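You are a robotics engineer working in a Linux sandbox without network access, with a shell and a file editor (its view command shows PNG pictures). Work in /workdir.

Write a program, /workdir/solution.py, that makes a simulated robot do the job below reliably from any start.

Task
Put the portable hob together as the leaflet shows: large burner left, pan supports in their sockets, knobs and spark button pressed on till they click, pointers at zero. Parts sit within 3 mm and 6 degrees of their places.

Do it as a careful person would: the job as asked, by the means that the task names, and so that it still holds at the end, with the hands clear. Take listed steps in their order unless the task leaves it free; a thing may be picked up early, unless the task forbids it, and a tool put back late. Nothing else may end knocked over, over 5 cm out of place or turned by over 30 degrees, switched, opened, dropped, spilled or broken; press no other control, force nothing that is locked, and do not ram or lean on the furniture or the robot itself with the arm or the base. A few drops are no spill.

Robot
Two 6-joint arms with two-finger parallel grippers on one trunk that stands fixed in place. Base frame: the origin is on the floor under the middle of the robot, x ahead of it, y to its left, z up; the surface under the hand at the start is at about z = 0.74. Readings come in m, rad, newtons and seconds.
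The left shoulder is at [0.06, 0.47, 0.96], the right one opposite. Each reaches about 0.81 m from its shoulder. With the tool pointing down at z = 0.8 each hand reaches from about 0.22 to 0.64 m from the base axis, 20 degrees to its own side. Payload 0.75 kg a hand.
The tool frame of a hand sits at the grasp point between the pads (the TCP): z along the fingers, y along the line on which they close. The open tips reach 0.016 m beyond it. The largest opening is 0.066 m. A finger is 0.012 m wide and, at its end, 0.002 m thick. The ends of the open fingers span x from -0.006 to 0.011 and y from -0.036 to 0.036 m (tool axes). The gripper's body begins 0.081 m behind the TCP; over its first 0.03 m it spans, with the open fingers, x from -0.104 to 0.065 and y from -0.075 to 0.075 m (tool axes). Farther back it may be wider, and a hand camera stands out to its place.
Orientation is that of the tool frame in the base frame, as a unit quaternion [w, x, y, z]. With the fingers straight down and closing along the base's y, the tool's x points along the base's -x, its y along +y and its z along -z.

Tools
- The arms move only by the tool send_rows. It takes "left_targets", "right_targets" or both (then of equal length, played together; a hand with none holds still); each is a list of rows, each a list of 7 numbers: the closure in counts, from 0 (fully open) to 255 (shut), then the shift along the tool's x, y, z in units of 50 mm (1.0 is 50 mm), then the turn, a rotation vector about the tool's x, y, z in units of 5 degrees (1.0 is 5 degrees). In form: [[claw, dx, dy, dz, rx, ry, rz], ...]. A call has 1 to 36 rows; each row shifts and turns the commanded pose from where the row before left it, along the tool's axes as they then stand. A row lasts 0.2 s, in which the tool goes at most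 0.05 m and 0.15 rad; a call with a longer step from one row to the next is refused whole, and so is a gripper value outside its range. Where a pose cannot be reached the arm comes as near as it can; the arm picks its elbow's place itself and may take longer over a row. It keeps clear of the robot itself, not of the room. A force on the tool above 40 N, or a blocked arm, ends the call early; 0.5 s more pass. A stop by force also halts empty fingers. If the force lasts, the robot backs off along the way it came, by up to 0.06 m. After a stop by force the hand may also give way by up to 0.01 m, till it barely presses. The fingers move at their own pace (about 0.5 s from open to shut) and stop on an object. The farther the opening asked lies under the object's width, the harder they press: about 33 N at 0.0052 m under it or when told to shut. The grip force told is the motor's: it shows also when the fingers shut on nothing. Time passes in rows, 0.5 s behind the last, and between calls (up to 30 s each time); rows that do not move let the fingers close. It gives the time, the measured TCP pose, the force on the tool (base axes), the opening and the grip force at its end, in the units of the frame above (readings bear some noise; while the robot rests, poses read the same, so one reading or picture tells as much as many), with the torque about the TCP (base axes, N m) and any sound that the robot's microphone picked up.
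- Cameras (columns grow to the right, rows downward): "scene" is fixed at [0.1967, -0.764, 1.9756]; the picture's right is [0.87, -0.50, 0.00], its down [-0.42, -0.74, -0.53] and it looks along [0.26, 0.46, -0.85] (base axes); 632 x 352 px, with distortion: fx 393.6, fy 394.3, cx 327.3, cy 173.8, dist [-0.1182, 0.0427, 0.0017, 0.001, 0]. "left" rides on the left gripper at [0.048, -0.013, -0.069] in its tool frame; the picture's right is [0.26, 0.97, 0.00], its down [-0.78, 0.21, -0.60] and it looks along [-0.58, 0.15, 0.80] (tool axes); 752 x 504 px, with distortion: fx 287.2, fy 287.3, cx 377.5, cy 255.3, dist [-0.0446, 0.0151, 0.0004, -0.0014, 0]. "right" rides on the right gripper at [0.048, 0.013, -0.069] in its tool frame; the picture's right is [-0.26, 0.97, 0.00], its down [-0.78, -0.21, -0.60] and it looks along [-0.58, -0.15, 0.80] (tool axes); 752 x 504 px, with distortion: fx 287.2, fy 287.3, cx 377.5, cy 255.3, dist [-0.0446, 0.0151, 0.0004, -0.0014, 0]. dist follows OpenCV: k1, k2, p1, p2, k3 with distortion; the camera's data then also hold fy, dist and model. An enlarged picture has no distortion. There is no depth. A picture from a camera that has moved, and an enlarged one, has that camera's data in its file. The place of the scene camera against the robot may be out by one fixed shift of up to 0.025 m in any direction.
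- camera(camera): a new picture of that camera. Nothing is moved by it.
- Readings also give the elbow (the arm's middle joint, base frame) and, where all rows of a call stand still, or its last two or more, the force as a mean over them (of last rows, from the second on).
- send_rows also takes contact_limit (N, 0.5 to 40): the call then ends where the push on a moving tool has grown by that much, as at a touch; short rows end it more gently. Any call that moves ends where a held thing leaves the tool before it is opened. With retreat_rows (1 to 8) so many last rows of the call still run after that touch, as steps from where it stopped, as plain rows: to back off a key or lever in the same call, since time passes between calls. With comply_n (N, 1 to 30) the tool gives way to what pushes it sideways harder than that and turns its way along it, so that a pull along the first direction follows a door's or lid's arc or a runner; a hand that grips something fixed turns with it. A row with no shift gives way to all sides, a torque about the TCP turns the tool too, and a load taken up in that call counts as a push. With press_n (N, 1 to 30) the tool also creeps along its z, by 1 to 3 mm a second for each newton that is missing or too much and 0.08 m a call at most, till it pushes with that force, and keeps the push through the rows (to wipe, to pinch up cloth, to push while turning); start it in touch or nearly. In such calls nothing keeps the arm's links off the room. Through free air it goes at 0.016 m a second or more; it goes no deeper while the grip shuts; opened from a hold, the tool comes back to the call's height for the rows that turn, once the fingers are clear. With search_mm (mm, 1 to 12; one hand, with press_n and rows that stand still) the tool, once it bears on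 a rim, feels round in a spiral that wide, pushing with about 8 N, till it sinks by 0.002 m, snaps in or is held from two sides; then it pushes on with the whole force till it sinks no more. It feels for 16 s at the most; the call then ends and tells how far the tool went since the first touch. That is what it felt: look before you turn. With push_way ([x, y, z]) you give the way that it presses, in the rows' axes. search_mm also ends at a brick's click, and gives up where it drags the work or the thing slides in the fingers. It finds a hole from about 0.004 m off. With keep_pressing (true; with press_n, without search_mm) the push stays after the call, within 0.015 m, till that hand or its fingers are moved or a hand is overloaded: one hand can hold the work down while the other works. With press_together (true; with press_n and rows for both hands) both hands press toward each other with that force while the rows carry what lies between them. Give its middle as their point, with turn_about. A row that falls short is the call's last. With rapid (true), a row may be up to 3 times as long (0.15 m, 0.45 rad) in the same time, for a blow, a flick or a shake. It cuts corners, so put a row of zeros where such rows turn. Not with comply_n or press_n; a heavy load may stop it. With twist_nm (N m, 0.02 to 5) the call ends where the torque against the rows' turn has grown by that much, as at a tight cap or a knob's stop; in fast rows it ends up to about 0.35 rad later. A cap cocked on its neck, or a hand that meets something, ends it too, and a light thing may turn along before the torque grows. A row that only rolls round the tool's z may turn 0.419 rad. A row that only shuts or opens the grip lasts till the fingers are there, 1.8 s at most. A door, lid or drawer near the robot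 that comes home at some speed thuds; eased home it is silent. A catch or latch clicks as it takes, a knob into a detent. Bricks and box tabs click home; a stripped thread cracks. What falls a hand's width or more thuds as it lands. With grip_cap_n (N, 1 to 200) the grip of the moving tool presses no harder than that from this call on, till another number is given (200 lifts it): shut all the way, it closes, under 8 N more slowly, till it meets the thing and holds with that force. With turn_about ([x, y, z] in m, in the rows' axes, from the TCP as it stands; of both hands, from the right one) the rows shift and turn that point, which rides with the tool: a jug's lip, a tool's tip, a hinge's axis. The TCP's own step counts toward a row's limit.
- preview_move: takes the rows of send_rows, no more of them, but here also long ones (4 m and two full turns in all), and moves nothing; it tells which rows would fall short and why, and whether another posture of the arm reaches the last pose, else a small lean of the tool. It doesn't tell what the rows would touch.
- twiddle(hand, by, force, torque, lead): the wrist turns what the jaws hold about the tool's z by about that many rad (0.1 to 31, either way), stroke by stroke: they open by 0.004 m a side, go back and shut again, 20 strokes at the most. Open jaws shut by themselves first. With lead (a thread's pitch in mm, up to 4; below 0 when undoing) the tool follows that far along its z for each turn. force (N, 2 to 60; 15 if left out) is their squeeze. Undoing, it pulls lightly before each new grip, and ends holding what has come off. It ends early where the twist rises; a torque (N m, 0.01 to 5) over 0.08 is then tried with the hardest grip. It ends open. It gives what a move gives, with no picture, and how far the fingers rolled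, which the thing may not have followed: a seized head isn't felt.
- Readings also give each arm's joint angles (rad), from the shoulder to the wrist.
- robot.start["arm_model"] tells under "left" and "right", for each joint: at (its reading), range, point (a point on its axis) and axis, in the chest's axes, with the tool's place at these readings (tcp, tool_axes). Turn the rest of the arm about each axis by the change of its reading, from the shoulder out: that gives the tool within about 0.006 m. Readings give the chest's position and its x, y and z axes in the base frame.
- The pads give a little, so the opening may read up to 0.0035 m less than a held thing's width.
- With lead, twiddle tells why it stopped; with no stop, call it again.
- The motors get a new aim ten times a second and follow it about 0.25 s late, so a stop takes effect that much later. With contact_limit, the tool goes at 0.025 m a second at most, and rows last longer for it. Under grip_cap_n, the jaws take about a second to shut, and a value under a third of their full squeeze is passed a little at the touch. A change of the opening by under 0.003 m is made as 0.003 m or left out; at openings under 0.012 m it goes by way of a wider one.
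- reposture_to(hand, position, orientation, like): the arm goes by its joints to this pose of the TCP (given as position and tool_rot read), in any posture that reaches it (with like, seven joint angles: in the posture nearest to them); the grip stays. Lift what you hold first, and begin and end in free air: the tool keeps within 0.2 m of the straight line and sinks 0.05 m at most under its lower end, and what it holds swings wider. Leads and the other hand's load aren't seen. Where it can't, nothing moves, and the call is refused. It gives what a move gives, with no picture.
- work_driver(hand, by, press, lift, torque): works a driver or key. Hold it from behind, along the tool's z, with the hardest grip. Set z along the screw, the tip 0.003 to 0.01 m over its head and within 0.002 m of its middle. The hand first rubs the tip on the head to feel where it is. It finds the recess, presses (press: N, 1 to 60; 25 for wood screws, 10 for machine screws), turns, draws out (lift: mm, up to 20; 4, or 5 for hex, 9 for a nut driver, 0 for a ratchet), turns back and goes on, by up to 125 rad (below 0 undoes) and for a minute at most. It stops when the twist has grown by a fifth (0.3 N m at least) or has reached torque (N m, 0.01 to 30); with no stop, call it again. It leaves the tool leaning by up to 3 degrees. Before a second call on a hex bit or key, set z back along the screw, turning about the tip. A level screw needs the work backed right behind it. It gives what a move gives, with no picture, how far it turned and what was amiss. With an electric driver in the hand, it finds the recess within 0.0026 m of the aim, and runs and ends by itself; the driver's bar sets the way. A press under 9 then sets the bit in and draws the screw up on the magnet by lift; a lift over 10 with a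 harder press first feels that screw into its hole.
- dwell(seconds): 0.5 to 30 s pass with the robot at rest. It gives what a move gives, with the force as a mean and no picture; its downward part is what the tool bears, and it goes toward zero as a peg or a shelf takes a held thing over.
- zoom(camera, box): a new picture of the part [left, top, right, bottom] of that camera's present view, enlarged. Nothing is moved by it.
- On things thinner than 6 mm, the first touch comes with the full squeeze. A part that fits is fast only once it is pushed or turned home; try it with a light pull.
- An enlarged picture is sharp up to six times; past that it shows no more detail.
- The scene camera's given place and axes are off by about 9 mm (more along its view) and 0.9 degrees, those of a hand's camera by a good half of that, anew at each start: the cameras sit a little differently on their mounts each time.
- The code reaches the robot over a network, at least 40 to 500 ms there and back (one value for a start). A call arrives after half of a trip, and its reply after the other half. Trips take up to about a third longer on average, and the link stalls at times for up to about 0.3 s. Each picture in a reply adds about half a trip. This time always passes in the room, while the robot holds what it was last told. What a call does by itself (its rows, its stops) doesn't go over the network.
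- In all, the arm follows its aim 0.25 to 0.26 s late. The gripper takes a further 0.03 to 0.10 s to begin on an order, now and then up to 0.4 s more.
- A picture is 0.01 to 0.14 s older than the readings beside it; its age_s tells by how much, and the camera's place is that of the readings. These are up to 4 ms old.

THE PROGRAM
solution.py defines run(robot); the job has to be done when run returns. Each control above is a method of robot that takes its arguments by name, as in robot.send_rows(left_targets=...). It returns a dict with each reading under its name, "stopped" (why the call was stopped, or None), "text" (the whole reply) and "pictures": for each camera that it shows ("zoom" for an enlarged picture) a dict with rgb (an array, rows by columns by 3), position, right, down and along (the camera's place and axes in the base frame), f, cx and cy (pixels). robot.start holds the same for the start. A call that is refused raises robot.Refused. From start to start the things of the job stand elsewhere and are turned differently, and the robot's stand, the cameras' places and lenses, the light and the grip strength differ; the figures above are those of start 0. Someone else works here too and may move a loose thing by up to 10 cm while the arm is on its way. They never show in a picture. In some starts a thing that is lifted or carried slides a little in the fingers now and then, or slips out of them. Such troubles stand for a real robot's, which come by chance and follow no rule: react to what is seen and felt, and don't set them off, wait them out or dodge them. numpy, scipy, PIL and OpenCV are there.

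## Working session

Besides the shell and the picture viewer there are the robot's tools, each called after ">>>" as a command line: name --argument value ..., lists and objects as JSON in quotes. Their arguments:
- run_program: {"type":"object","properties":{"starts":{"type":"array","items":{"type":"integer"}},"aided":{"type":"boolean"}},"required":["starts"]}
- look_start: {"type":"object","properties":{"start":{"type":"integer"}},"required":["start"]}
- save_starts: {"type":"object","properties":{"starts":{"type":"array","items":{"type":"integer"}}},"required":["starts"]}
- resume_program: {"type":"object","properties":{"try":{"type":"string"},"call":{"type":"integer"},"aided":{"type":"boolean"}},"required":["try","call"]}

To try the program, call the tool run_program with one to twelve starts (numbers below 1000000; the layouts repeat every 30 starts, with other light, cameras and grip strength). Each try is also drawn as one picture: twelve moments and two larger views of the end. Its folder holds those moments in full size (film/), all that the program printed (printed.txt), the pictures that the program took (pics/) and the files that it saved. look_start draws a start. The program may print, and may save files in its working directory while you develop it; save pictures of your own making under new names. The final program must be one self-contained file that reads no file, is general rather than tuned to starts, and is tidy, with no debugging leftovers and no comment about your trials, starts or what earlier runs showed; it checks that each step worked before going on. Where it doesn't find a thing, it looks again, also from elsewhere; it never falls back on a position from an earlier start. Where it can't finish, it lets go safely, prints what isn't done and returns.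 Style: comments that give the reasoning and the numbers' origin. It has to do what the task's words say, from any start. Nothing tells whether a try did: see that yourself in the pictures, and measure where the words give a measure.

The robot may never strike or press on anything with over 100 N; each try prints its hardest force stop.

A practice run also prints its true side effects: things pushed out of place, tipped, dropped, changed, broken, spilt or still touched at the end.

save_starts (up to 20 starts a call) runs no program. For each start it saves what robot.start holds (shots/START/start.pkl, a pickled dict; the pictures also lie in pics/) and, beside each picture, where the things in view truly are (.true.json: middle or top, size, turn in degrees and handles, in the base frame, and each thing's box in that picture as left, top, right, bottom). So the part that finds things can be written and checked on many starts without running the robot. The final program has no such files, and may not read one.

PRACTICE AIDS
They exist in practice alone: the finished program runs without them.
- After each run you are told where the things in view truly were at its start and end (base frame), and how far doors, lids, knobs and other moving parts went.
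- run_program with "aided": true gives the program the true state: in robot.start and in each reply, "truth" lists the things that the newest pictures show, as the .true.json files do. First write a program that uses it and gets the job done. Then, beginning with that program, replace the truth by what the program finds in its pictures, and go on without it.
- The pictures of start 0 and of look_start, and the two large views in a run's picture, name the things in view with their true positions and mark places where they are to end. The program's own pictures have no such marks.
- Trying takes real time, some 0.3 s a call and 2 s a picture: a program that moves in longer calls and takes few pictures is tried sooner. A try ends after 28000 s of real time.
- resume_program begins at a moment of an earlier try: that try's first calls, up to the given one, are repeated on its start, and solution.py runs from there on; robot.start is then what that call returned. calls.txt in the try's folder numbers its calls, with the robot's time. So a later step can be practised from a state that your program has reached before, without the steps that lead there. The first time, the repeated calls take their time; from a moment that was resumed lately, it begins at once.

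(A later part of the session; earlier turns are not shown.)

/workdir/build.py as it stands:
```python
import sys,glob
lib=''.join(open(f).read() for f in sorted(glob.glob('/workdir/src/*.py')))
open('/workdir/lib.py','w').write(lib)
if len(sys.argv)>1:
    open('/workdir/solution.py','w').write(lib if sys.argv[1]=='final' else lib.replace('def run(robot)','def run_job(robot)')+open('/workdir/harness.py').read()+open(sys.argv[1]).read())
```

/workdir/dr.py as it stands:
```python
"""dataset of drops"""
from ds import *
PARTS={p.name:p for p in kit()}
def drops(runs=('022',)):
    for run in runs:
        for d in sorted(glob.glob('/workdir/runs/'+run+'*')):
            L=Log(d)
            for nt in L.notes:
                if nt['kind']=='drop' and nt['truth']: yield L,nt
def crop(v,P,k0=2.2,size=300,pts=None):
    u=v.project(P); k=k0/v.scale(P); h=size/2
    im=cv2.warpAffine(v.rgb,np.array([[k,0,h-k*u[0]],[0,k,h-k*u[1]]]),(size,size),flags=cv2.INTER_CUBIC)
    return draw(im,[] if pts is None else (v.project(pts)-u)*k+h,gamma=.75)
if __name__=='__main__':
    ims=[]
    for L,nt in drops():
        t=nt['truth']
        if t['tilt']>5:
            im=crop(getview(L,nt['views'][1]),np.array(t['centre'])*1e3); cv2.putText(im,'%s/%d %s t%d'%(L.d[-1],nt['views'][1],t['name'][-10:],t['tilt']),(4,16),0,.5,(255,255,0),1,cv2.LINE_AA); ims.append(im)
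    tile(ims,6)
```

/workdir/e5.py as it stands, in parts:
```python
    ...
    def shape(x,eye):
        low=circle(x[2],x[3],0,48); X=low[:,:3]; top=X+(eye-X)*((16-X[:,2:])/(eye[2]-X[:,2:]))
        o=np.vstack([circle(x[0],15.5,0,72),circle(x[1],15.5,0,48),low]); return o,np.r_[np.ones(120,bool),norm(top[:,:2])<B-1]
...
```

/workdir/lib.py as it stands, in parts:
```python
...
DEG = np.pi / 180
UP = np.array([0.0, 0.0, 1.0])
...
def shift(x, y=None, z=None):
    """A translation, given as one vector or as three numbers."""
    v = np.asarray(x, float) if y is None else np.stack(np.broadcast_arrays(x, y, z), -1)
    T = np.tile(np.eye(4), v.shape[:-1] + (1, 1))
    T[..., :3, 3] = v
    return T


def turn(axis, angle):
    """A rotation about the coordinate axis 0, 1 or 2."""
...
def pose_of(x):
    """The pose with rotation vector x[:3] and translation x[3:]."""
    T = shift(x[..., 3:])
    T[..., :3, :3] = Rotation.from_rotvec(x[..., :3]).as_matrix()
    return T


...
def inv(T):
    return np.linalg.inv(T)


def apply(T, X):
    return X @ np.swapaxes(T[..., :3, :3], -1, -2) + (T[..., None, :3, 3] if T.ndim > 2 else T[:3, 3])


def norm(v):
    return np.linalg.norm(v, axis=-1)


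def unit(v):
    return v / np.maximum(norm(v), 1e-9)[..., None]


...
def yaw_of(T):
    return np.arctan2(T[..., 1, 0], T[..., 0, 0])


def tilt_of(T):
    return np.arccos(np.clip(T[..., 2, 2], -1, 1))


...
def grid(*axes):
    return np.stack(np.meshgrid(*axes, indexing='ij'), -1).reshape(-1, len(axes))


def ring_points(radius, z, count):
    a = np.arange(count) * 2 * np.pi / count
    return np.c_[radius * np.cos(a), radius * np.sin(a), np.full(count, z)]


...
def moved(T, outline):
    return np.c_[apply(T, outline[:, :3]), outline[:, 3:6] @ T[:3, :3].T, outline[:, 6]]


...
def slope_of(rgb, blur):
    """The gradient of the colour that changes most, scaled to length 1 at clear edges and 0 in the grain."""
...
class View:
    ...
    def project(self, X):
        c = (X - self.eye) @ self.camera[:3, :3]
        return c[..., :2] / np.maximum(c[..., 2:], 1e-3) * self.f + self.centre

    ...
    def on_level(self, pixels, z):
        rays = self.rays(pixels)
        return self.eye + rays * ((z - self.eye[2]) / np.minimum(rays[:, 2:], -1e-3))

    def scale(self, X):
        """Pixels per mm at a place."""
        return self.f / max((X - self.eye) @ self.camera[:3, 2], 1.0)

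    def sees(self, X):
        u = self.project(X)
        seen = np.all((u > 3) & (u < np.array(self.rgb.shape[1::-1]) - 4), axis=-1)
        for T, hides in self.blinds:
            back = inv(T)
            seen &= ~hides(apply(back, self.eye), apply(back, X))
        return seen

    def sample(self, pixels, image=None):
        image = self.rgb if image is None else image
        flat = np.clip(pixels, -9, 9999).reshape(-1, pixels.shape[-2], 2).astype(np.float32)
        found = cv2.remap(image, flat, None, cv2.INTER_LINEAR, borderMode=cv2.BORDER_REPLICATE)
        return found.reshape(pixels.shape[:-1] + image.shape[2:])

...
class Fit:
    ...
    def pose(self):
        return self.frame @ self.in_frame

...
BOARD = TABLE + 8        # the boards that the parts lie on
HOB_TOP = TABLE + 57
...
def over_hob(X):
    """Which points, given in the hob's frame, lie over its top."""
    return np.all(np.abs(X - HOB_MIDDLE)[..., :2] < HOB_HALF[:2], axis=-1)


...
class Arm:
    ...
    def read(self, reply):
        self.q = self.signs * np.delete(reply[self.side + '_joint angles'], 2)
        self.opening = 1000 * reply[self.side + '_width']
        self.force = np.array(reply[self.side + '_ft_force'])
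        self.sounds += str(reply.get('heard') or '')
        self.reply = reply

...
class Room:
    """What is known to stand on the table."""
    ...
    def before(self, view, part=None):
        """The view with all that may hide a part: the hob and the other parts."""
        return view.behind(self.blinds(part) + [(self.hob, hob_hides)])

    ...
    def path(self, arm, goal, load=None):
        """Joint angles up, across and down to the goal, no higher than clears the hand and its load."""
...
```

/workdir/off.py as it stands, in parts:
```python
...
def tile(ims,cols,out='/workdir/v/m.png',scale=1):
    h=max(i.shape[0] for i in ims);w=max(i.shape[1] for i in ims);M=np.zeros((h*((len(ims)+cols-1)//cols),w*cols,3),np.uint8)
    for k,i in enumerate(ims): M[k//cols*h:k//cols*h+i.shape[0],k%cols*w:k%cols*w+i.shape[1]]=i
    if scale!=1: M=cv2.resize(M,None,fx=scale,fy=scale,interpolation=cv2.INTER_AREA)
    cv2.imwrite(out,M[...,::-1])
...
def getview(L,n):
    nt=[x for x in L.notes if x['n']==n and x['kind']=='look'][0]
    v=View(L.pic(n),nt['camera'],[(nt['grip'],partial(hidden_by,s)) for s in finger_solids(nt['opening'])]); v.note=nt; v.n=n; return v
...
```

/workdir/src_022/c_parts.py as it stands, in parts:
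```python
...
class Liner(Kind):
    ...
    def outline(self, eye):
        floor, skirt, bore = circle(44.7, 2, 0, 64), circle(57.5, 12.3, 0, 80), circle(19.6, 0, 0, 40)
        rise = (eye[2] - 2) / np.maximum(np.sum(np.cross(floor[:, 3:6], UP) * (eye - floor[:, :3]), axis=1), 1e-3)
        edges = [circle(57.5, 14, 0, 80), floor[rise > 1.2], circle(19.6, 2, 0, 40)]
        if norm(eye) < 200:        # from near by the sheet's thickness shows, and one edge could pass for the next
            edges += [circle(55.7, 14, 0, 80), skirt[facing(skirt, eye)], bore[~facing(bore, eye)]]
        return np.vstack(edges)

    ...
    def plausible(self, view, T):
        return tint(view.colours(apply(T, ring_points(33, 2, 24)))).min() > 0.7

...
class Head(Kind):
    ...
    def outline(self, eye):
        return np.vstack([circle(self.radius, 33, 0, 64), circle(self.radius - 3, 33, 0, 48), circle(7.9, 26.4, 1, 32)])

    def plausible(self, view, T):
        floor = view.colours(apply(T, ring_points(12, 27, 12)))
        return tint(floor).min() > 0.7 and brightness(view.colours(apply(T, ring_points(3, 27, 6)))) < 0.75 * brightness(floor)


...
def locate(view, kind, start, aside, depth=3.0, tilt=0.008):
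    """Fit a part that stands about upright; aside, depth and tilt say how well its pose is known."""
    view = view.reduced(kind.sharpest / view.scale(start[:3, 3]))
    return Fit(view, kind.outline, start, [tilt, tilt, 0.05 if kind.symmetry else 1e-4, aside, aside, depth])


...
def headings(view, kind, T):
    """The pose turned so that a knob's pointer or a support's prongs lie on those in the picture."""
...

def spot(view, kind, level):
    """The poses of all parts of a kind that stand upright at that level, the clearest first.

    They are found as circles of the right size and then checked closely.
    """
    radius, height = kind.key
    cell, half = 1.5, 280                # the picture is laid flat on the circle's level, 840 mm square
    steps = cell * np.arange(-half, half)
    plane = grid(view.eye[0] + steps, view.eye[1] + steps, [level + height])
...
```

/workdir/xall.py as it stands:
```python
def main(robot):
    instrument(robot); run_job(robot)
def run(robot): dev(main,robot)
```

```bash
cd /workdir && python - <<'E'
s=open('src/c_parts.py').read()
i=s.index('def spot(view')
s=s[:i]+'''def circles(view, kind, level, slack):
    """The places at a level round which edges run like a part's key circle, give or take slack mm; the clearest first."""
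    radius, height = kind.key
    cell, half = 1.5, 280                # the picture is laid flat on the circle's level, 840 mm square
    steps = cell * np.arange(-half, half)
    plane = grid(view.eye[0] + steps, view.eye[1] + steps, [level + height])
    pixels = view.project(plane).reshape(2 * half, 2 * half, 2)
    inside = np.all((pixels > 0) & (pixels < view.rgb.shape[1::-1]), axis=-1)
    gy, gx = np.moveaxis(slope_of(view.sample(pixels), 1.5) * inside[..., None], -1, 0)
    doubled = (gx + 1j * gy) ** 2 / (np.hypot(gx, gy) + 1e-6)     # doubling the angle drops the edge's sign
    count = int((radius + 2 * slack) / cell) + 2
    reach = np.arange(-count, count + 1) * cell
    offset = reach[:, None] + 1j * reach
    bands = (radius - 3.5, radius + 3.5) if kind.symmetry == 4 else (radius,)
    kernel = sum(np.exp(-((np.abs(offset) - band) / slack) ** 2) for band in bands)
    kernel = kernel / kernel.sum() * np.exp(2j * np.angle(offset))
    score = sum(cv2.filter2D(np.float32(part(doubled)), -1, np.float32(part(kernel))) for part in (np.real, np.imag))
    peaks = np.flatnonzero((score > 0.33 / slack) & (score == ndimage.maximum_filter(score, int(radius / cell) | 1)))
    middles = plane[peaks[np.argsort(-score.ravel()[peaks])]]
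    return middles[unit(view.eye - middles)[:, 2] > 0.68] - height * UP        # flatter views deceive


def confirm(view, kind, start, aside, depth=3.0, tilt=0.008):
    """The fit of a part near that pose if it leaves little doubt, else None."""
    if not kind.plausible(view, start):
        return None
    fit = locate(view, kind, headings(view, kind, start), aside, depth, tilt)
    fit = locate(view, kind, headings(view, kind, fit.pose), 1.5, depth, tilt) if kind.symmetry else fit
    whole = len(kind.outline(apply(inv(fit.pose), view.eye)))
    return fit if fit.support > 0.65 and fit.count > 0.45 * whole and kind.plausible(view, fit.pose) else None


def spot(view, kind, level):
    """The poses of all parts of a kind that stand upright at that level, the clearest first."""
    fits = [confirm(view, kind, shift(place), 2.5) for place in circles(view, kind, level, 1.5)[:12]]
    fits = sorted((fit for fit in fits if fit and abs(fit.pose[2, 3] - level) < 10), key=lambda fit: -fit.support)
    # The level is surer than a distance told from the size: slide each along the line of sight onto it.
    height = kind.key[1]
    return [shift(view.on_level(view.project(apply(fit.pose, height * UP[None])), level + height)[0] - height * UP)
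            @ turn(2, yaw_of(fit.pose)) for fit in fits]
'''
open('src/c_parts.py','w').write(s)
E
python build.py xall.py
cat > asl.py <<'E'
from dr import *
import time
def cases(maxtilt=55,mintilt=5,which=(0,)):
    for L,nt in drops():
        t=nt['truth']
        if mintilt<=t['tilt']<=maxtilt:
            room=Room(); room.hob=nt['hob']; P={p.name:p for p in room.parts}
            for n,T in nt['others']: P[n].pose=T
            for w in which:
                v=getview(L,nt['views'][w]); v.tag='%s/%d'%(L.d[-1],nt['views'][w]); yield v,room,P[nt['name']],np.array(t['centre'])*1e3,t['tilt'],nt['at']
def cocked(step=1):
    for r,n0,name in (('021_start34',149,'small burner head'),('021_start35',166,'small burner head'),('021_start42',125,'small burner head')):
        L=Log(r); cks=sorted(int(os.path.basename(f)[2:-4]) for f in glob.glob(L.d+'/ck*.pkl')); x=pickle.load(open(L.d+'/ck%d.pkl'%[c for c in cks if c<n0][-1],'rb'))
        room=Room(); room.hob=x['hob']
        for p,v in zip(room.parts,x['parts']): p.__dict__.update(v)
        part=[p for p in room.parts if p.name==name][0]; part.pose=None
        ns=[x['n'] for x in L.notes if x['kind']=='look' and x['n']>=n0]
        for n in ns[::step]:
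            t=[t for t in L.by[n][3].get('truth') or [] if t['name']==name]
            if t:
                v=getview(L,n); v.tag='%s/%d'%(r[-2:],n); c=np.array(t[0]['centre'])*1e3
                if v.sees(c[None])[0] and unit(v.eye-c)[2]>.72 and norm(v.eye-c)>180: yield v,room,part,c,t[0]['tilt'],c
E
cat > t.py <<'E'
from asl import *
import itertools
for v,room,part,c,tilt,at in itertools.chain(cases(),cocked(3)):
    k=part.kind; out=[]; on=over_hob(apply(inv(room.hob),c)); level=(HOB_TOP if on else BOARD)+8
    for sl in (.12,.2,.3):
        pl=circles(v,k,level,max(sl*k.radius,1.5)); P=pl+k.key[1]*UP
        d=norm(np.cross(P-c,unit(P-v.eye)))
        i=np.flatnonzero(d<.6*k.radius); near=norm((P-at)[:,:2])<150
        out.append('%2d/%2d/%2d d %.2f'%(near[:i[0]].sum(),i[0],len(d),d[i[0]]/k.radius) if len(i) else '--')
    print(v.tag,'%-18s'%part.name,tilt,'steep %.2f'%unit(v.eye-c)[2],'sees %.2f'%v.sees(c+ring_points(k.radius,0,24)).mean(),out)
E
python t.py
```

```text
0/60 right drip liner   38 steep 0.99 sees 0.79 [' 0/ 0/25 d 0.14', ' 0/ 0/21 d 0.16', ' 0/ 0/15 d 0.18']
1/285 large flame ring   22 steep 0.93 sees 0.83 [' 1/ 1/49 d 0.19', ' 1/ 1/48 d 0.19', ' 1/ 1/43 d 0.23']
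3/60 right drip liner   33 steep 0.99 sees 1.00 [' 0/ 1/21 d 0.10', ' 0/ 1/17 d 0.10', ' 0/ 1/17 d 0.11']
3/119 small burner head  31 steep 0.96 sees 1.00 [' 0/ 0/68 d 0.25', ' 0/ 0/77 d 0.24', ' 0/ 0/60 d 0.31']
3/440 large burner cap   15 steep 0.97 sees 1.00 [' 0/ 0/52 d 0.18', ' 0/ 0/54 d 0.18', ' 0/ 0/43 d 0.18']
3/548 small burner cap   16 steep 1.00 sees 1.00 [' 0/ 1/69 d 0.26', ' 1/ 2/79 d 0.26', ' 1/ 2/72 d 0.34']
3/566 left pan support   10 steep 0.96 sees 0.79 [' 0/ 0/15 d 0.12', ' 0/ 0/11 d 0.10', ' 0/ 0/ 9 d 0.10']
4/97 left drip liner    39 steep 0.97 sees 0.92 [' 0/ 0/22 d 0.34', ' 0/ 0/22 d 0.32', ' 0/ 0/17 d 0.38']
4/184 large burner head  49 steep 0.91 sees 0.88 [' 0/ 1/45 d 0.36', ' 0/ 2/42 d 0.30', ' 0/ 2/37 d 0.30']
4/222 small flame ring   11 steep 1.00 sees 1.00 [' 0/ 0/65 d 0.31', ' 0/ 0/70 d 0.31', ' 0/ 0/65 d 0.37']
4/240 large burner cap   25 steep 0.94 sees 1.00 [' 0/ 0/58 d 0.35', ' 0/ 0/54 d 0.35', ' 0/ 0/48 d 0.35']
5/174 large burner head  42 steep 0.94 sees 1.00 ['17/43/68 d 0.47', '18/42/62 d 0.25', '13/36/50 d 0.24']
5/266 left pan support   21 steep 1.00 sees 0.96 [' 0/ 0/14 d 0.05', ' 0/ 0/10 d 0.06', ' 0/ 0/ 9 d 0.05']
6/142 small burner head  21 steep 0.99 sees 0.71 ['30/87/90 d 0.18', '29/86/99 d 0.14', '29/86/89 d 0.14']
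6/219 small flame ring   28 steep 1.00 sees 1.00 [' 1/ 1/75 d 0.04', ' 1/ 1/88 d 0.06', ' 1/ 1/81 d 0.06']
6/256 small burner cap   27 steep 0.99 sees 1.00 [' 1/ 1/70 d 0.25', ' 1/ 2/77 d 0.25', ' 1/ 2/66 d 0.20']
34/149 small burner head  35 steep 0.89 sees 1.00 ['--', '--', '--']
34/156 small burner head  35 steep 0.88 sees 0.75 ['--', '--', '--']
34/177 small burner head  35 steep 0.96 sees 1.00 [' 1/ 5/105 d 0.34', ' 1/ 5/119 d 0.41', ' 0/ 4/105 d 0.48']
34/184 small burner head  35 steep 0.96 sees 1.00 [' 2/ 2/101 d 0.34', ' 1/ 1/110 d 0.41', ' 1/ 1/90 d 0.54']
34/206 small burner head  35 steep 0.90 sees 1.00 [' 1/ 5/94 d 0.52', ' 1/ 5/106 d 0.59', '--']
34/212 small burner head  35 steep 0.95 sees 1.00 ['--', '--', '--']
34/218 small burner head  35 steep 0.97 sees 1.00 [' 2/ 3/104 d 0.39', ' 2/ 3/117 d 0.45', ' 2/ 3/107 d 0.50']
34/239 small burner head  35 steep 0.96 sees 1.00 [' 1/ 5/98 d 0.45', ' 0/ 4/113 d 0.51', ' 0/ 4/95 d 0.58']
34/299 small burner head  35 steep 0.96 sees 1.00 [' 0/ 1/78 d 0.50', ' 0/ 1/106 d 0.55', '--']
34/306 small burner head  35 steep 0.94 sees 1.00 [' 1/ 3/93 d 0.46', ' 1/ 3/102 d 0.45', ' 1/ 3/83 d 0.45']
34/374 small burner head  35 steep 0.96 sees 1.00 [' 0/ 1/76 d 0.53', ' 0/ 1/108 d 0.57', '--']
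34/381 small burner head  35 steep 0.90 sees 1.00 ['--', '--', '--']
34/400 small burner head  35 steep 0.72 sees 1.00 [' 0/ 2/62 d 0.29', ' 0/ 2/64 d 0.29', ' 0/ 2/62 d 0.29']
34/428 small burner head  35 steep 0.96 sees 1.00 [' 1/ 4/103 d 0.44', ' 1/ 4/113 d 0.42', ' 1/ 4/98 d 0.56']
34/434 small burner head  35 steep 0.96 sees 1.00 [' 1/ 4/109 d 0.41', ' 0/ 3/116 d 0.48', ' 0/ 3/96 d 0.55']
34/448 small burner head  35 steep 0.96 sees 1.00 [' 0/ 1/73 d 0.56', ' 0/ 1/85 d 0.58', '--']
34/456 small burner head  35 steep 0.90 sees 1.00 ['--', '--', '--']
34/475 small burner head  35 steep 0.72 sees 1.00 [' 0/ 2/65 d 0.32', ' 0/ 2/68 d 0.32', ' 0/ 2/63 d 0.28']
34/503 small burner head  35 steep 0.90 sees 1.00 [' 2/ 6/95 d 0.50', ' 2/ 6/109 d 0.51', '--']
34/509 small burner head  35 steep 0.95 sees 1.00 ['--', '--', '--']
34/515 small burner head  35 steep 0.96 sees 1.00 [' 2/ 3/104 d 0.47', ' 2/ 3/115 d 0.47', ' 2/ 3/105 d 0.51']
34/536 small burner head  35 steep 0.95 sees 1.00 [' 1/ 5/95 d 0.47', ' 0/ 4/113 d 0.47', '--']
34/596 small burner head  35 steep 0.96 sees 1.00 [' 0/ 1/81 d 0.51', ' 0/ 1/104 d 0.55', '--']
34/603 small burner head  35 steep 0.94 sees 1.00 [' 1/ 3/87 d 0.44', ' 1/ 3/108 d 0.43', '--']
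35/166 small burner head  35 steep 0.92 sees 1.00 [' 0/ 1/93 d 0.47', ' 0/ 1/116 d 0.47', ' 0/ 2/110 d 0.52']
35/171 small burner head  35 steep 0.99 sees 1.00 [' 0/ 0/19 d 0.45', '--', '--']
35/176 small burner head  35 steep 0.98 sees 1.00 [' 0/ 0/20 d 0.39', ' 0/ 0/22 d 0.46', ' 0/ 0/20 d 0.46']
35/182 small burner head  35 steep 0.92 sees 1.00 ['19/29/64 d 0.15', '--', '--']
35/187 small burner head  35 steep 1.00 sees 1.00 ['--', '--', '--']
35/193 small burner head  35 steep 0.98 sees 1.00 [' 0/ 2/113 d 0.36', ' 0/ 2/128 d 0.36', ' 0/ 2/115 d 0.43']
35/198 small burner head  35 steep 0.99 sees 1.00 [' 0/ 0/20 d 0.41', '--', '--']
35/203 small burner head  35 steep 0.98 sees 1.00 [' 0/ 0/22 d 0.41', ' 0/ 0/23 d 0.41', ' 0/ 0/19 d 0.41']
35/209 small burner head  35 steep 0.91 sees 1.00 ['17/25/62 d 0.19', '17/24/79 d 0.19', '--']
35/214 small burner head  35 steep 1.00 sees 1.00 ['--', '--', '--']
35/220 small burner head  35 steep 0.94 sees 1.00 ['--', '--', '--']
35/226 small burner head  35 steep 0.99 sees 1.00 [' 1/ 1/102 d 0.42', ' 1/ 1/114 d 0.42', ' 2/ 2/101 d 0.46']
35/231 small burner head  35 steep 0.98 sees 1.00 [' 0/ 0/25 d 0.42', ' 0/ 0/28 d 0.49', ' 0/ 0/25 d 0.49']
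35/237 small burner head  35 steep 0.92 sees 1.00 ['--', '--', '--']
35/243 small burner head  35 steep 0.92 sees 1.00 ['--', '--', '--']
35/248 small burner head  35 steep 0.99 sees 1.00 [' 0/ 0/16 d 0.39', ' 0/ 0/24 d 0.47', ' 0/ 0/16 d 0.53']
35/255 small burner head  35 steep 0.93 sees 1.00 ['--', '--', '--']
35/260 small burner head  35 steep 0.99 sees 1.00 ['--', '--', '--']
42/125 small burner head  29 steep 0.95 sees 1.00 ['--', '--', '--']
42/181 small burner head  29 steep 0.74 sees 1.00 [' 0/ 1/64 d 0.13', ' 0/ 1/82 d 0.13', ' 0/ 1/79 d 0.13']
42/187 small burner head  29 steep 0.88 sees 1.00 ['--', '--', '--']
42/201 small burner head  29 steep 0.95 sees 0.88 ['--', '--', '--']
42/207 small burner head  29 steep 0.93 sees 1.00 ['--', '--', '--']
42/240 small burner head  29 steep 0.76 sees 0.50 [' 1/ 1/83 d 0.52', ' 1/ 1/114 d 0.52', ' 1/ 2/99 d 0.52']
42/316 small burner head  29 steep 0.87 sees 1.00 ['--', '--', '--']
42/371 small burner head  29 steep 0.87 sees 1.00 ['--', '--', '--']
42/426 small burner head  29 steep 0.87 sees 1.00 ['--', '--', '--']
42/481 small burner head  29 steep 0.87 sees 1.00 ['--', '--', '--']
42/536 small burner head  29 steep 0.87 sees 1.00 ['--', '--', '--']
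42/591 small burner head  29 steep 0.87 sees 1.00 ['--', '--', '--']
42/646 small burner head  29 steep 0.87 sees 1.00 ['--', '--', '--']
42/701 small burner head  29 steep 0.87 sees 1.00 ['--', '--', '--']
```

```bash
cd /workdir && cat >> src/c_parts.py <<'E'


def spot_aslant(view, kind, places):
    """Fits of a part that may lean by up to 60 degrees, with its key circle about over one of those places."""
    radius, height = kind.key
    leans = grid(np.arange(-4, 5), np.arange(-4, 5), [0], [0], [0], [0]) * 15 * DEG
    leans = pose_of(leans[norm(leans) < 1.1])
    fits = []
    for middle in places + height * UP:
        ray = unit(middle - view.eye)
        steps = np.linspace(-0.24, 0.24, 7) * radius
        shifts = shift((grid(steps, steps, [0])[:, None] + np.arange(-40, 41, 20)[:, None] * ray).reshape(-1, 3))
        starts, scores = [], []
        for T in shift(middle) @ leans[leans[:, :3, 2] @ ray < -0.5] @ shift(-height * UP):
            outline = moved(T, kind.outline(apply(inv(T), view.eye)))
            match = view.match(outline[::1 + len(outline) // 80], shifts, 0.06 * radius * view.scale(middle))
            starts.append(shifts[np.argmax(match)] @ T)
            scores.append(match.max())
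        # A circle looks the same when it leans as much to the other side of the line of sight, so try a second lean.
        starts = np.array(starts)[np.argsort(scores)[::-1]]
        other = np.argmax(tilt_of(inv(starts[0]) @ starts) > 25 * DEG)
        fits += [confirm(view, kind, T, 1.5, 8, 0.1) for T in starts[[0, other]]]
    return sorted(filter(None, fits), key=lambda fit: -fit.support)
E
python build.py xall.py
cat > t.py <<'E'
from asl import *
import itertools,sys
ims=[]
for v,room,part,c,tilt,at in itertools.chain(cases(),cocked(9)):
    k=part.kind; t0=time.process_time(); vb=room.before(v); places=[]
    for level in (BOARD,HOB_TOP+8):
        pl=circles(vb,k,level,max(.12*k.radius,1.5))
        pl=pl[(norm((pl-at)[:,:2])<170)&(over_hob(apply(inv(room.hob),pl))|(level==BOARD))]
        pl=pl[vb.sees(pl+k.key[1]*UP+3*UP)]
        places.append(pl[:6])
    fits=spot_aslant(vb,k,np.vstack(places))
    desc=lambda f:'s%.2f d%.0f t%.0f'%(f.support,norm(apply(f.pose,k.height/2*UP)-c),tilt_of(f.pose)/DEG)
    print(v.tag,'%-18s'%part.name,tilt,'%.1fs'%(time.process_time()-t0),[desc(f) for f in fits])
    pts=np.vstack([f.outline()[:,:3] for f in fits[:1]]) if fits else None
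    im=crop(v,c,min(3.5,130/k.radius),300,pts); cv2.putText(im,v.tag,(4,16),0,.5,(255,255,0),1,cv2.LINE_AA); ims.append(im)
tile(ims,6)
E
python t.py
```

```text
0/60 right drip liner   38 4.9s ['s0.81 d9 t38']
1/285 large flame ring   22 3.1s ['s0.82 d6 t23']
3/60 right drip liner   33 4.4s ['s0.85 d8 t34', 's0.71 d11 t17']
3/119 small burner head  31 4.5s []
3/440 large burner cap   15 3.0s ['s0.96 d8 t38', 's0.96 d7 t13']
3/548 small burner cap   16 3.5s ['s1.00 d73 t16', 's0.97 d73 t15', 's0.94 d7 t20', 's0.94 d6 t22', 's0.92 d73 t5', 's0.90 d73 t28']
3/566 left pan support   10 8.5s []
4/97 left drip liner    39 3.2s []
4/184 large burner head  49 3.6s []
4/222 small flame ring   11 2.5s []
4/240 large burner cap   25 2.7s ['s0.95 d9 t26', 's0.93 d9 t4']
5/174 large burner head  42 6.3s ['s0.69 d39 t43']
5/266 left pan support   21 7.4s ['s0.75 d6 t21']
6/142 small burner head  21 5.3s ['s0.72 d92 t12']
6/219 small flame ring   28 2.8s []
6/256 small burner cap   27 2.3s ['s0.96 d5 t28', 's0.93 d6 t31', 's0.76 d149 t49']
34/149 small burner head  35 2.7s ['s0.81 d15 t34']
34/212 small burner head  35 4.1s ['s0.83 d18 t33', 's0.67 d23 t35']
34/374 small burner head  35 4.0s ['s0.88 d9 t35']
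34/434 small burner head  35 3.8s ['s0.65 d16 t41']
34/456 small burner head  35 3.1s []
34/475 small burner head  35 4.2s ['s0.85 d6 t36', 's0.71 d7 t47']
34/515 small burner head  35 4.1s ['s0.65 d15 t41']
34/536 small burner head  35 3.0s ['s0.85 d15 t34']
34/596 small burner head  35 3.4s []
35/166 small burner head  35 3.3s ['s0.76 d17 t18']
35/182 small burner head  35 4.4s ['s0.80 d23 t34']
35/198 small burner head  35 5.0s ['s0.94 d6 t35']
35/214 small burner head  35 4.5s ['s0.94 d7 t35']
35/231 small burner head  35 3.6s ['s0.94 d7 t35']
35/248 small burner head  35 3.6s ['s0.99 d6 t35']
42/125 small burner head  29 3.8s ['s0.90 d20 t27']
42/181 small burner head  29 2.4s ['s0.74 d39 t29']
42/201 small burner head  29 2.8s ['s0.92 d16 t29']
42/240 small burner head  29 2.9s []
42/426 small burner head  29 3.4s []
42/591 small burner head  29 2.9s []
```

View /workdir/v/m.png

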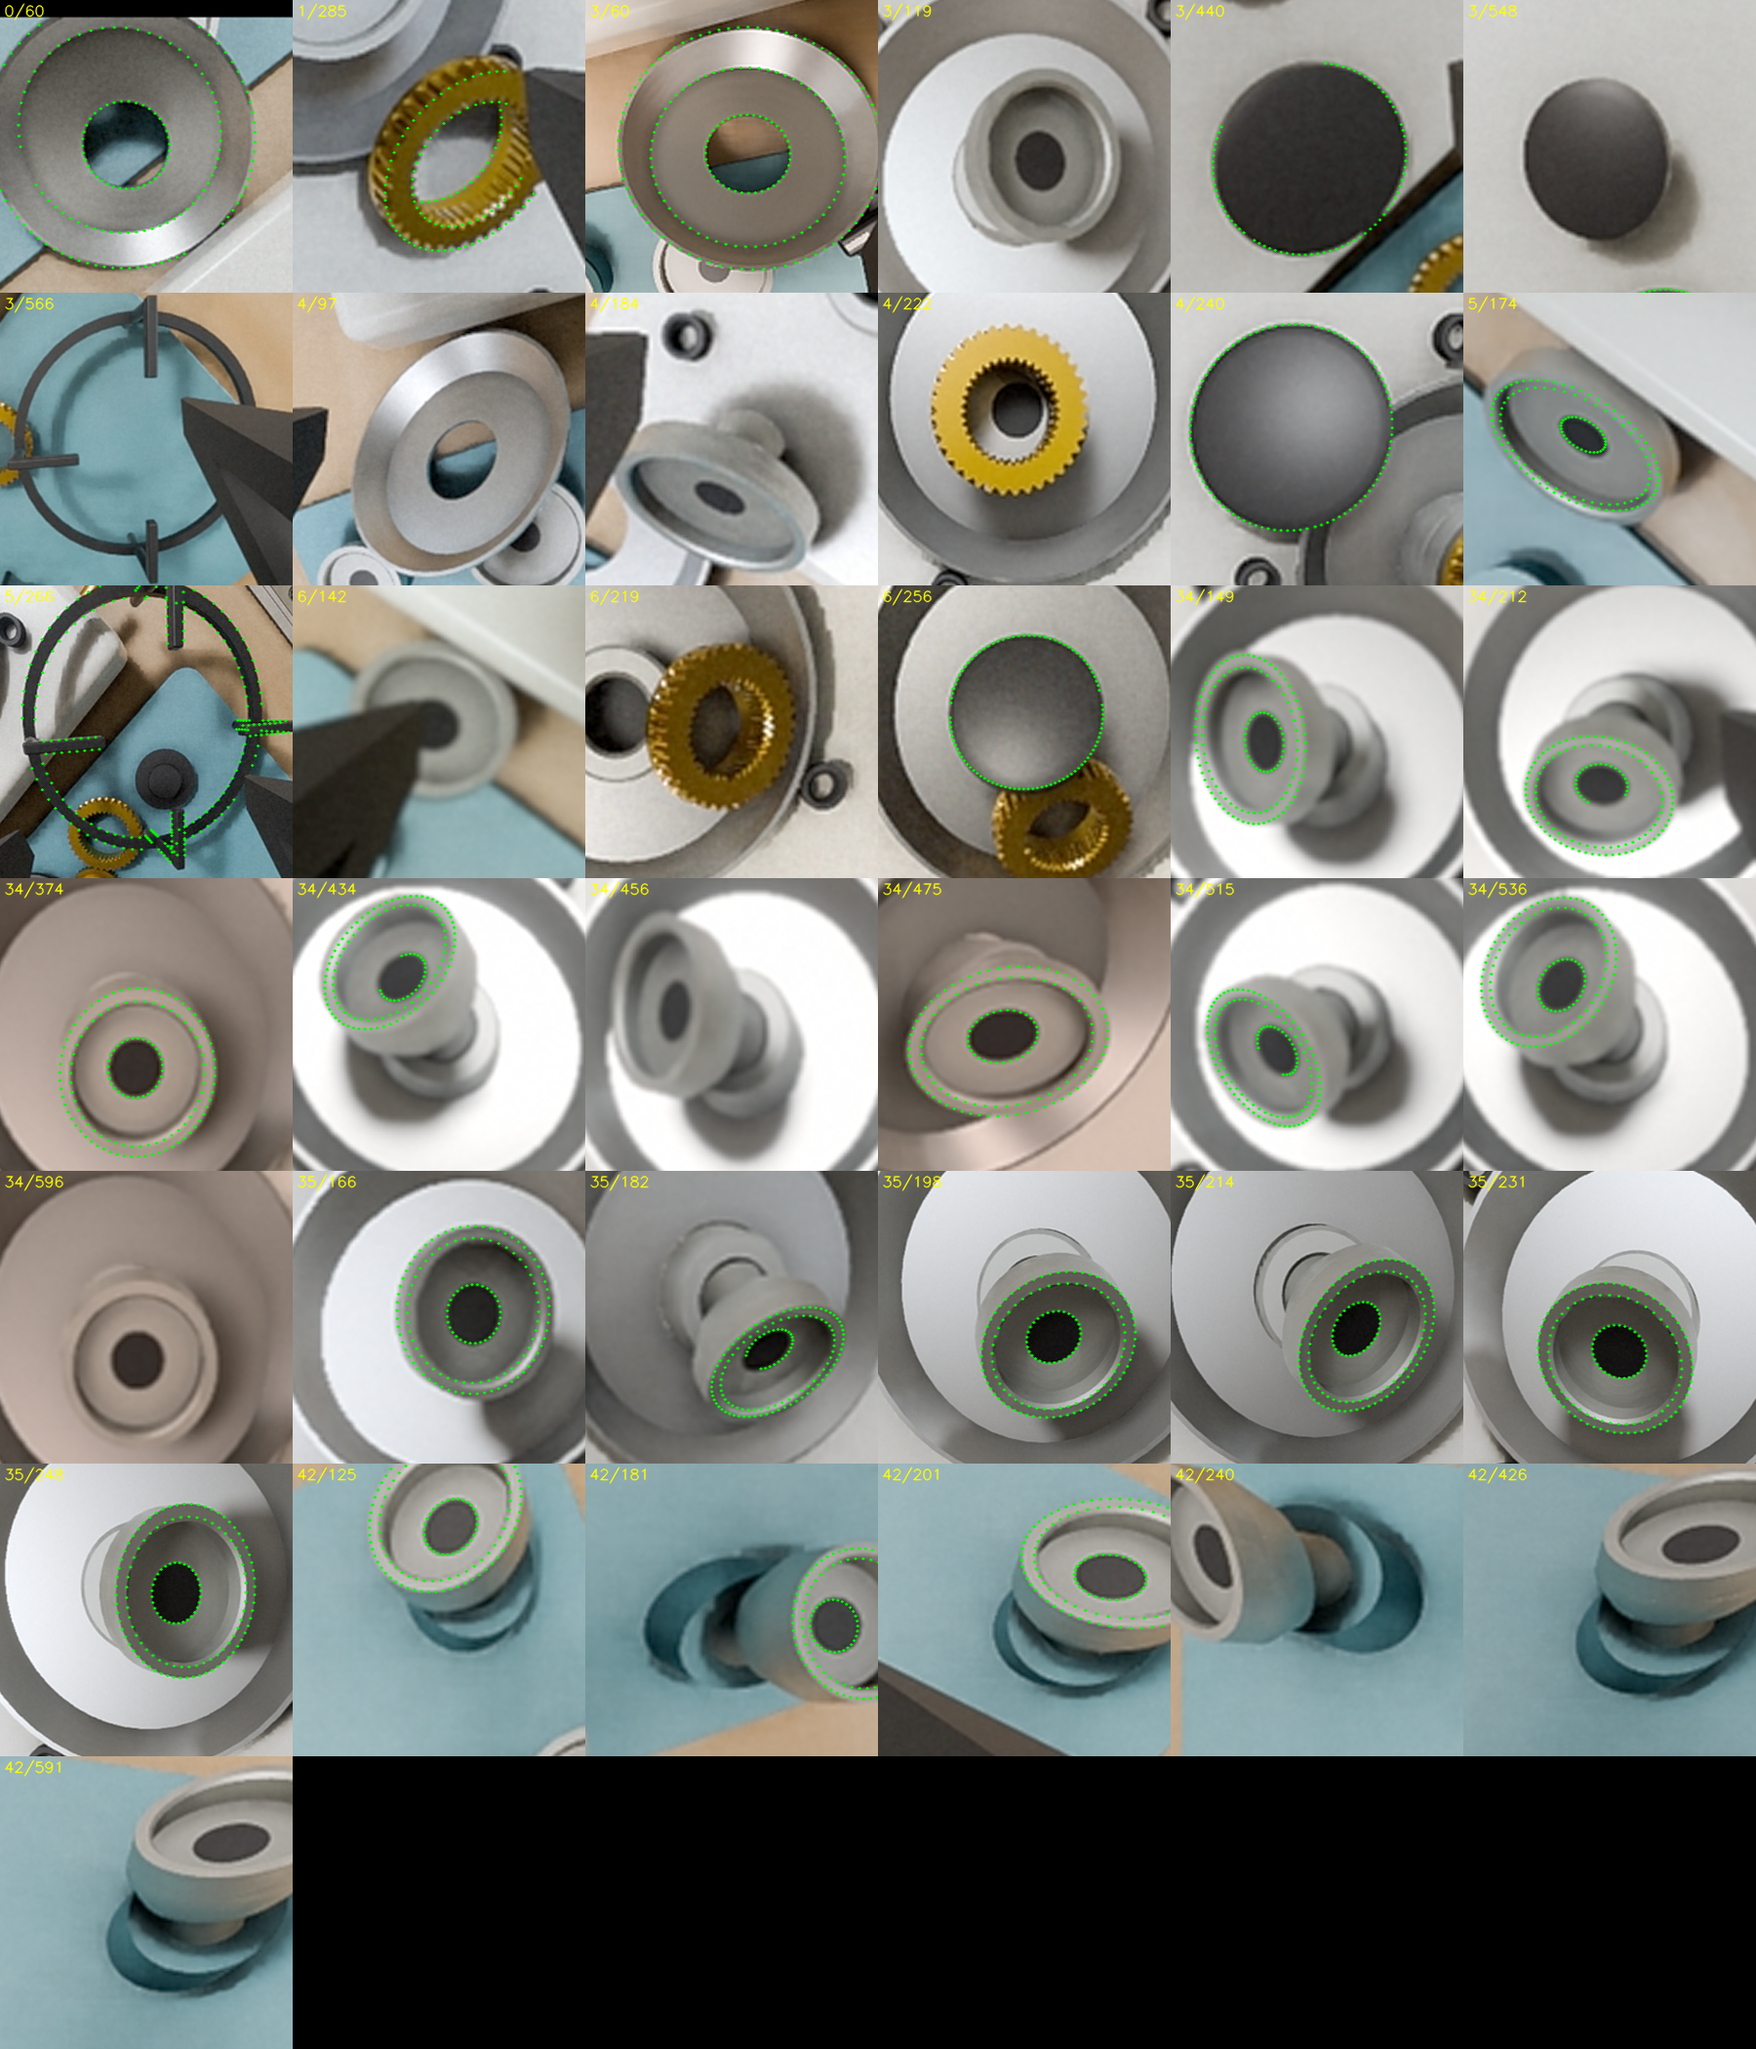

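```bash
cd /workdir && cat > t.py <<'E'
from asl import *
import itertools,sys,lib
ims=[]
oc=lib.confirm
def confirm(view,kind,start,aside,depth=3.,tilt=.008):
    r=oc(view,kind,start,aside,depth,tilt)
    P=apply(start,kind.height/2*UP)
    if norm(np.cross(P-c,unit(P-v.eye)))<.8*kind.radius:
        fit=locate(view,kind,headings(view,kind,start),aside,depth,tilt); whole=len(kind.outline(apply(inv(fit.pose),view.eye)))
        print('   start t%.0f d%.0f plaus %d -> s%.2f n %d/%d t%.0f d%.0f plaus %d'%(tilt_of(start)/DEG,norm(P-c),kind.plausible(view,start),fit.support,fit.count,whole,tilt_of(fit.pose)/DEG,norm(apply(fit.pose,kind.height/2*UP)-c),kind.plausible(view,fit.pose)))
        im=crop(v,c,min(3.5,110/k.radius),300,fit.outline()[:,:3]); cv2.putText(im,v.tag,(4,16),0,.5,(255,255,0),1,cv2.LINE_AA); ims.append(im)
    return r
lib.confirm=confirm
for v,room,part,c,tilt,at in itertools.chain(cases(),cocked(9)):
    if v.tag not in '3/119 3/566 4/97 4/184 4/222 6/219 34/596 34/456 42/426'.split(): continue
    print(v.tag,tilt)
    k=part.kind; t0=time.process_time(); vb=room.before(v); places=[]
    for level in (BOARD,HOB_TOP+8):
        pl=circles(vb,k,level,max(.12*k.radius,1.5))
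        pl=pl[(norm((pl-at)[:,:2])<170)&(over_hob(apply(inv(room.hob),pl))|(level==BOARD))]
        pl=pl[vb.sees(pl+k.key[1]*UP+3*UP)]
        places.append(pl[:6])
    fits=spot_aslant(vb,k,np.vstack(places))
tile(ims,6)
E
python t.py
```

```text
3/119 31
   start t30 d7 plaus 1 -> s0.63 n 91/144 t34 d8 plaus 1
   start t15 d20 plaus 0 -> s0.64 n 92/144 t13 d14 plaus 1
3/566 10
   start t47 d39 plaus 1 -> s0.23 n 49/264 t44 d29 plaus 1
   start t34 d34 plaus 1 -> s0.19 n 41/264 t34 d33 plaus 1
   start t34 d70 plaus 0 -> s0.10 n 23/264 t43 d64 plaus 0
4/97 39
   start t34 d21 plaus 1 -> s0.63 n 113/184 t40 d13 plaus 1
   start t34 d24 plaus 1 -> s0.44 n 62/184 t43 d19 plaus 1
4/184 49
   start t30 d15 plaus 0 -> s0.44 n 63/144 t34 d17 plaus 0
4/222 11
6/219 28
   start t15 d2 plaus 1 -> s0.61 n 85/139 t7 d2 plaus 1
   start t34 d20 plaus 1 -> s0.54 n 74/138 t26 d21 plaus 1
34/456 35
   start t34 d24 plaus 1 -> s0.59 n 72/144 t40 d27 plaus 0
   start t34 d42 plaus 0 -> s0.22 n 15/144 t32 d41 plaus 0
   start t34 d42 plaus 0 -> s0.21 n 30/144 t55 d31 plaus 0
34/596 35
   start t34 d18 plaus 1 -> s0.71 n 80/144 t35 d21 plaus 0
   start t21 d39 plaus 0 -> s0.00 n 0/144 t12 d46 plaus 0
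   start t47 d48 plaus 0 -> s0.32 n 46/144 t51 d47 plaus 0
42/426 29
```

View /workdir/v/m.png

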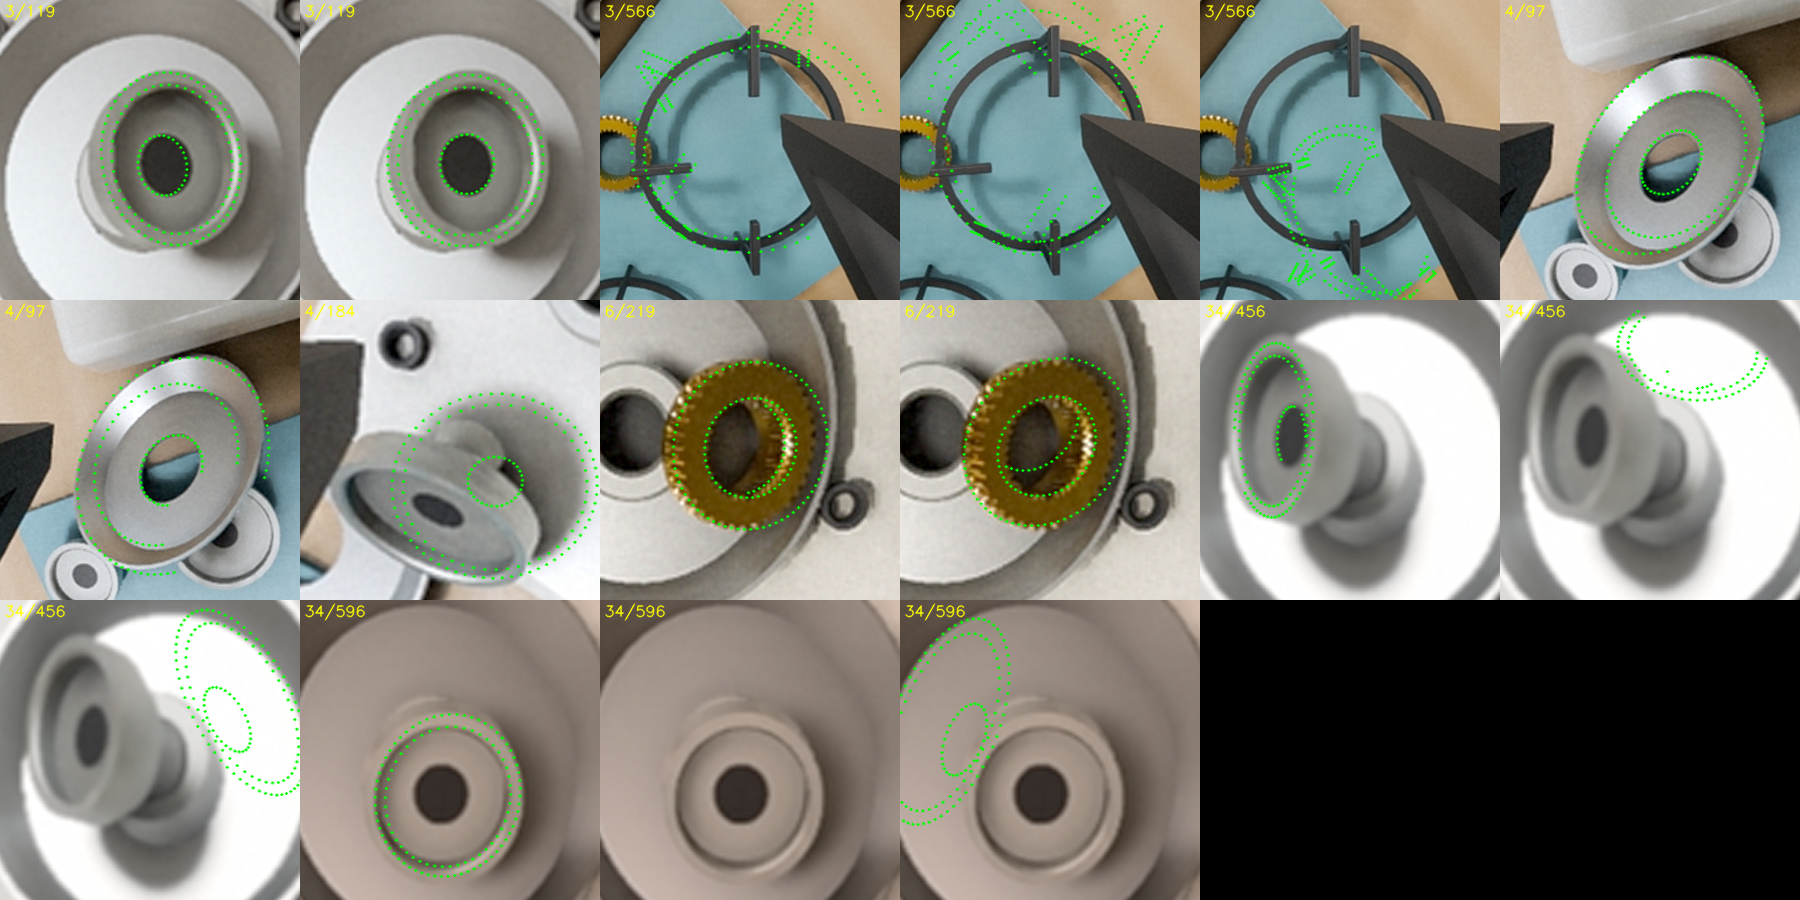

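```bash
cd /workdir && cat > t.py <<'E'
from asl import *
import itertools,sys,lib
ims=[]
for v,room,part,c,tilt,at in cases(which=(0,1,2)):
    k=part.kind
    if not isinstance(k,(Ring,Support)): continue
    vb=room.before(v); level=c[2]-k.height/2
    pl=circles(vb,k,level,max(.12*k.radius,1.5)); d=norm((pl-c)[:,:2]); print(v.tag,part.name,tilt,d[:5].round(),vb.sees(pl[:5]+k.key[1]*UP+3*UP))
    fits=spot_aslant(vb,k,pl[d<max(25,.5*k.radius)][:2])
    desc=lambda f:'s%.2f d%.0f t%.0f az%.0f'%(f.support,norm(apply(f.pose,k.height/2*UP)-c),tilt_of(f.pose)/DEG,np.arctan2(f.pose[1,2],f.pose[0,2])/DEG)
    print('    ',[desc(f) for f in fits])
    pts=np.vstack([f.outline()[:,:3] for f in fits[:1]]) if fits else None
    im=crop(v,c,min(5,130/k.radius),300,pts); cv2.putText(im,v.tag,(4,16),0,.5,(255,255,0),1,cv2.LINE_AA); ims.append(im)
tile(ims,6)
E
python t.py
```

```text
1/285 large flame ring 22 [ 67.   3. 118.  84.  60.] [False  True False  True  True]
     ['s0.82 d6 t23 az-72']
1/287 large flame ring 22 [ 9. 53. 68. 90. 60.] [ True False False False  True]
     []
1/289 large flame ring 22 [ 12.  70.  55.  88. 100.] [ True False  True  True  True]
     []
3/566 left pan support 10 [  8. 206. 223.  80. 132.] [ True False False  True  True]
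     []
3/568 left pan support 10 [  9. 131. 137. 169. 146.] [ True  True False False  True]
     ['s0.80 d5 t10 az2']
3/570 left pan support 10 [ 10. 128. 136. 134. 142.] [ True  True False False  True]
     ['s0.75 d6 t10 az2']
4/222 small flame ring 11 [  8. 120.  86. 110. 186.] [ True  True  True  True  True]
     ['s0.93 d8 t10 az51', 's0.68 d15 t23 az-80']
4/224 small flame ring 11 [  8.  94. 126. 132. 116.] [ True  True False False  True]
     ['s0.85 d8 t13 az56', 's0.69 d15 t24 az-92']
4/226 small flame ring 11 [  9. 119.  87. 137. 124.] [ True False  True  True False]
     ['s0.89 d8 t11 az29', 's0.76 d8 t25 az177']
5/266 left pan support 21 [  6. 160. 137. 142. 140.] [ True False  True False False]
     ['s0.75 d6 t21 az-47']
5/268 left pan support 21 [  1. 137. 134. 148. 134.] [ True False  True False  True]
     ['s0.71 d7 t21 az-46']
5/270 left pan support 21 [  3. 159. 117. 134. 133.] [ True False False False False]
     ['s0.70 d6 t21 az-46']
6/219 small flame ring 28 [105.   1. 194. 213. 165.] [ True  True False  True  True]
     ['s0.66 d4 t7 az-114']
6/221 small flame ring 28 [  2. 126. 107. 117.  45.] [ True  True False False  True]
     []
6/223 small flame ring 28 [115.   2. 128. 105. 164.] [ True  True  True  True  True]
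     ['s0.79 d5 t27 az-124', 's0.71 d2 t17 az48']
```

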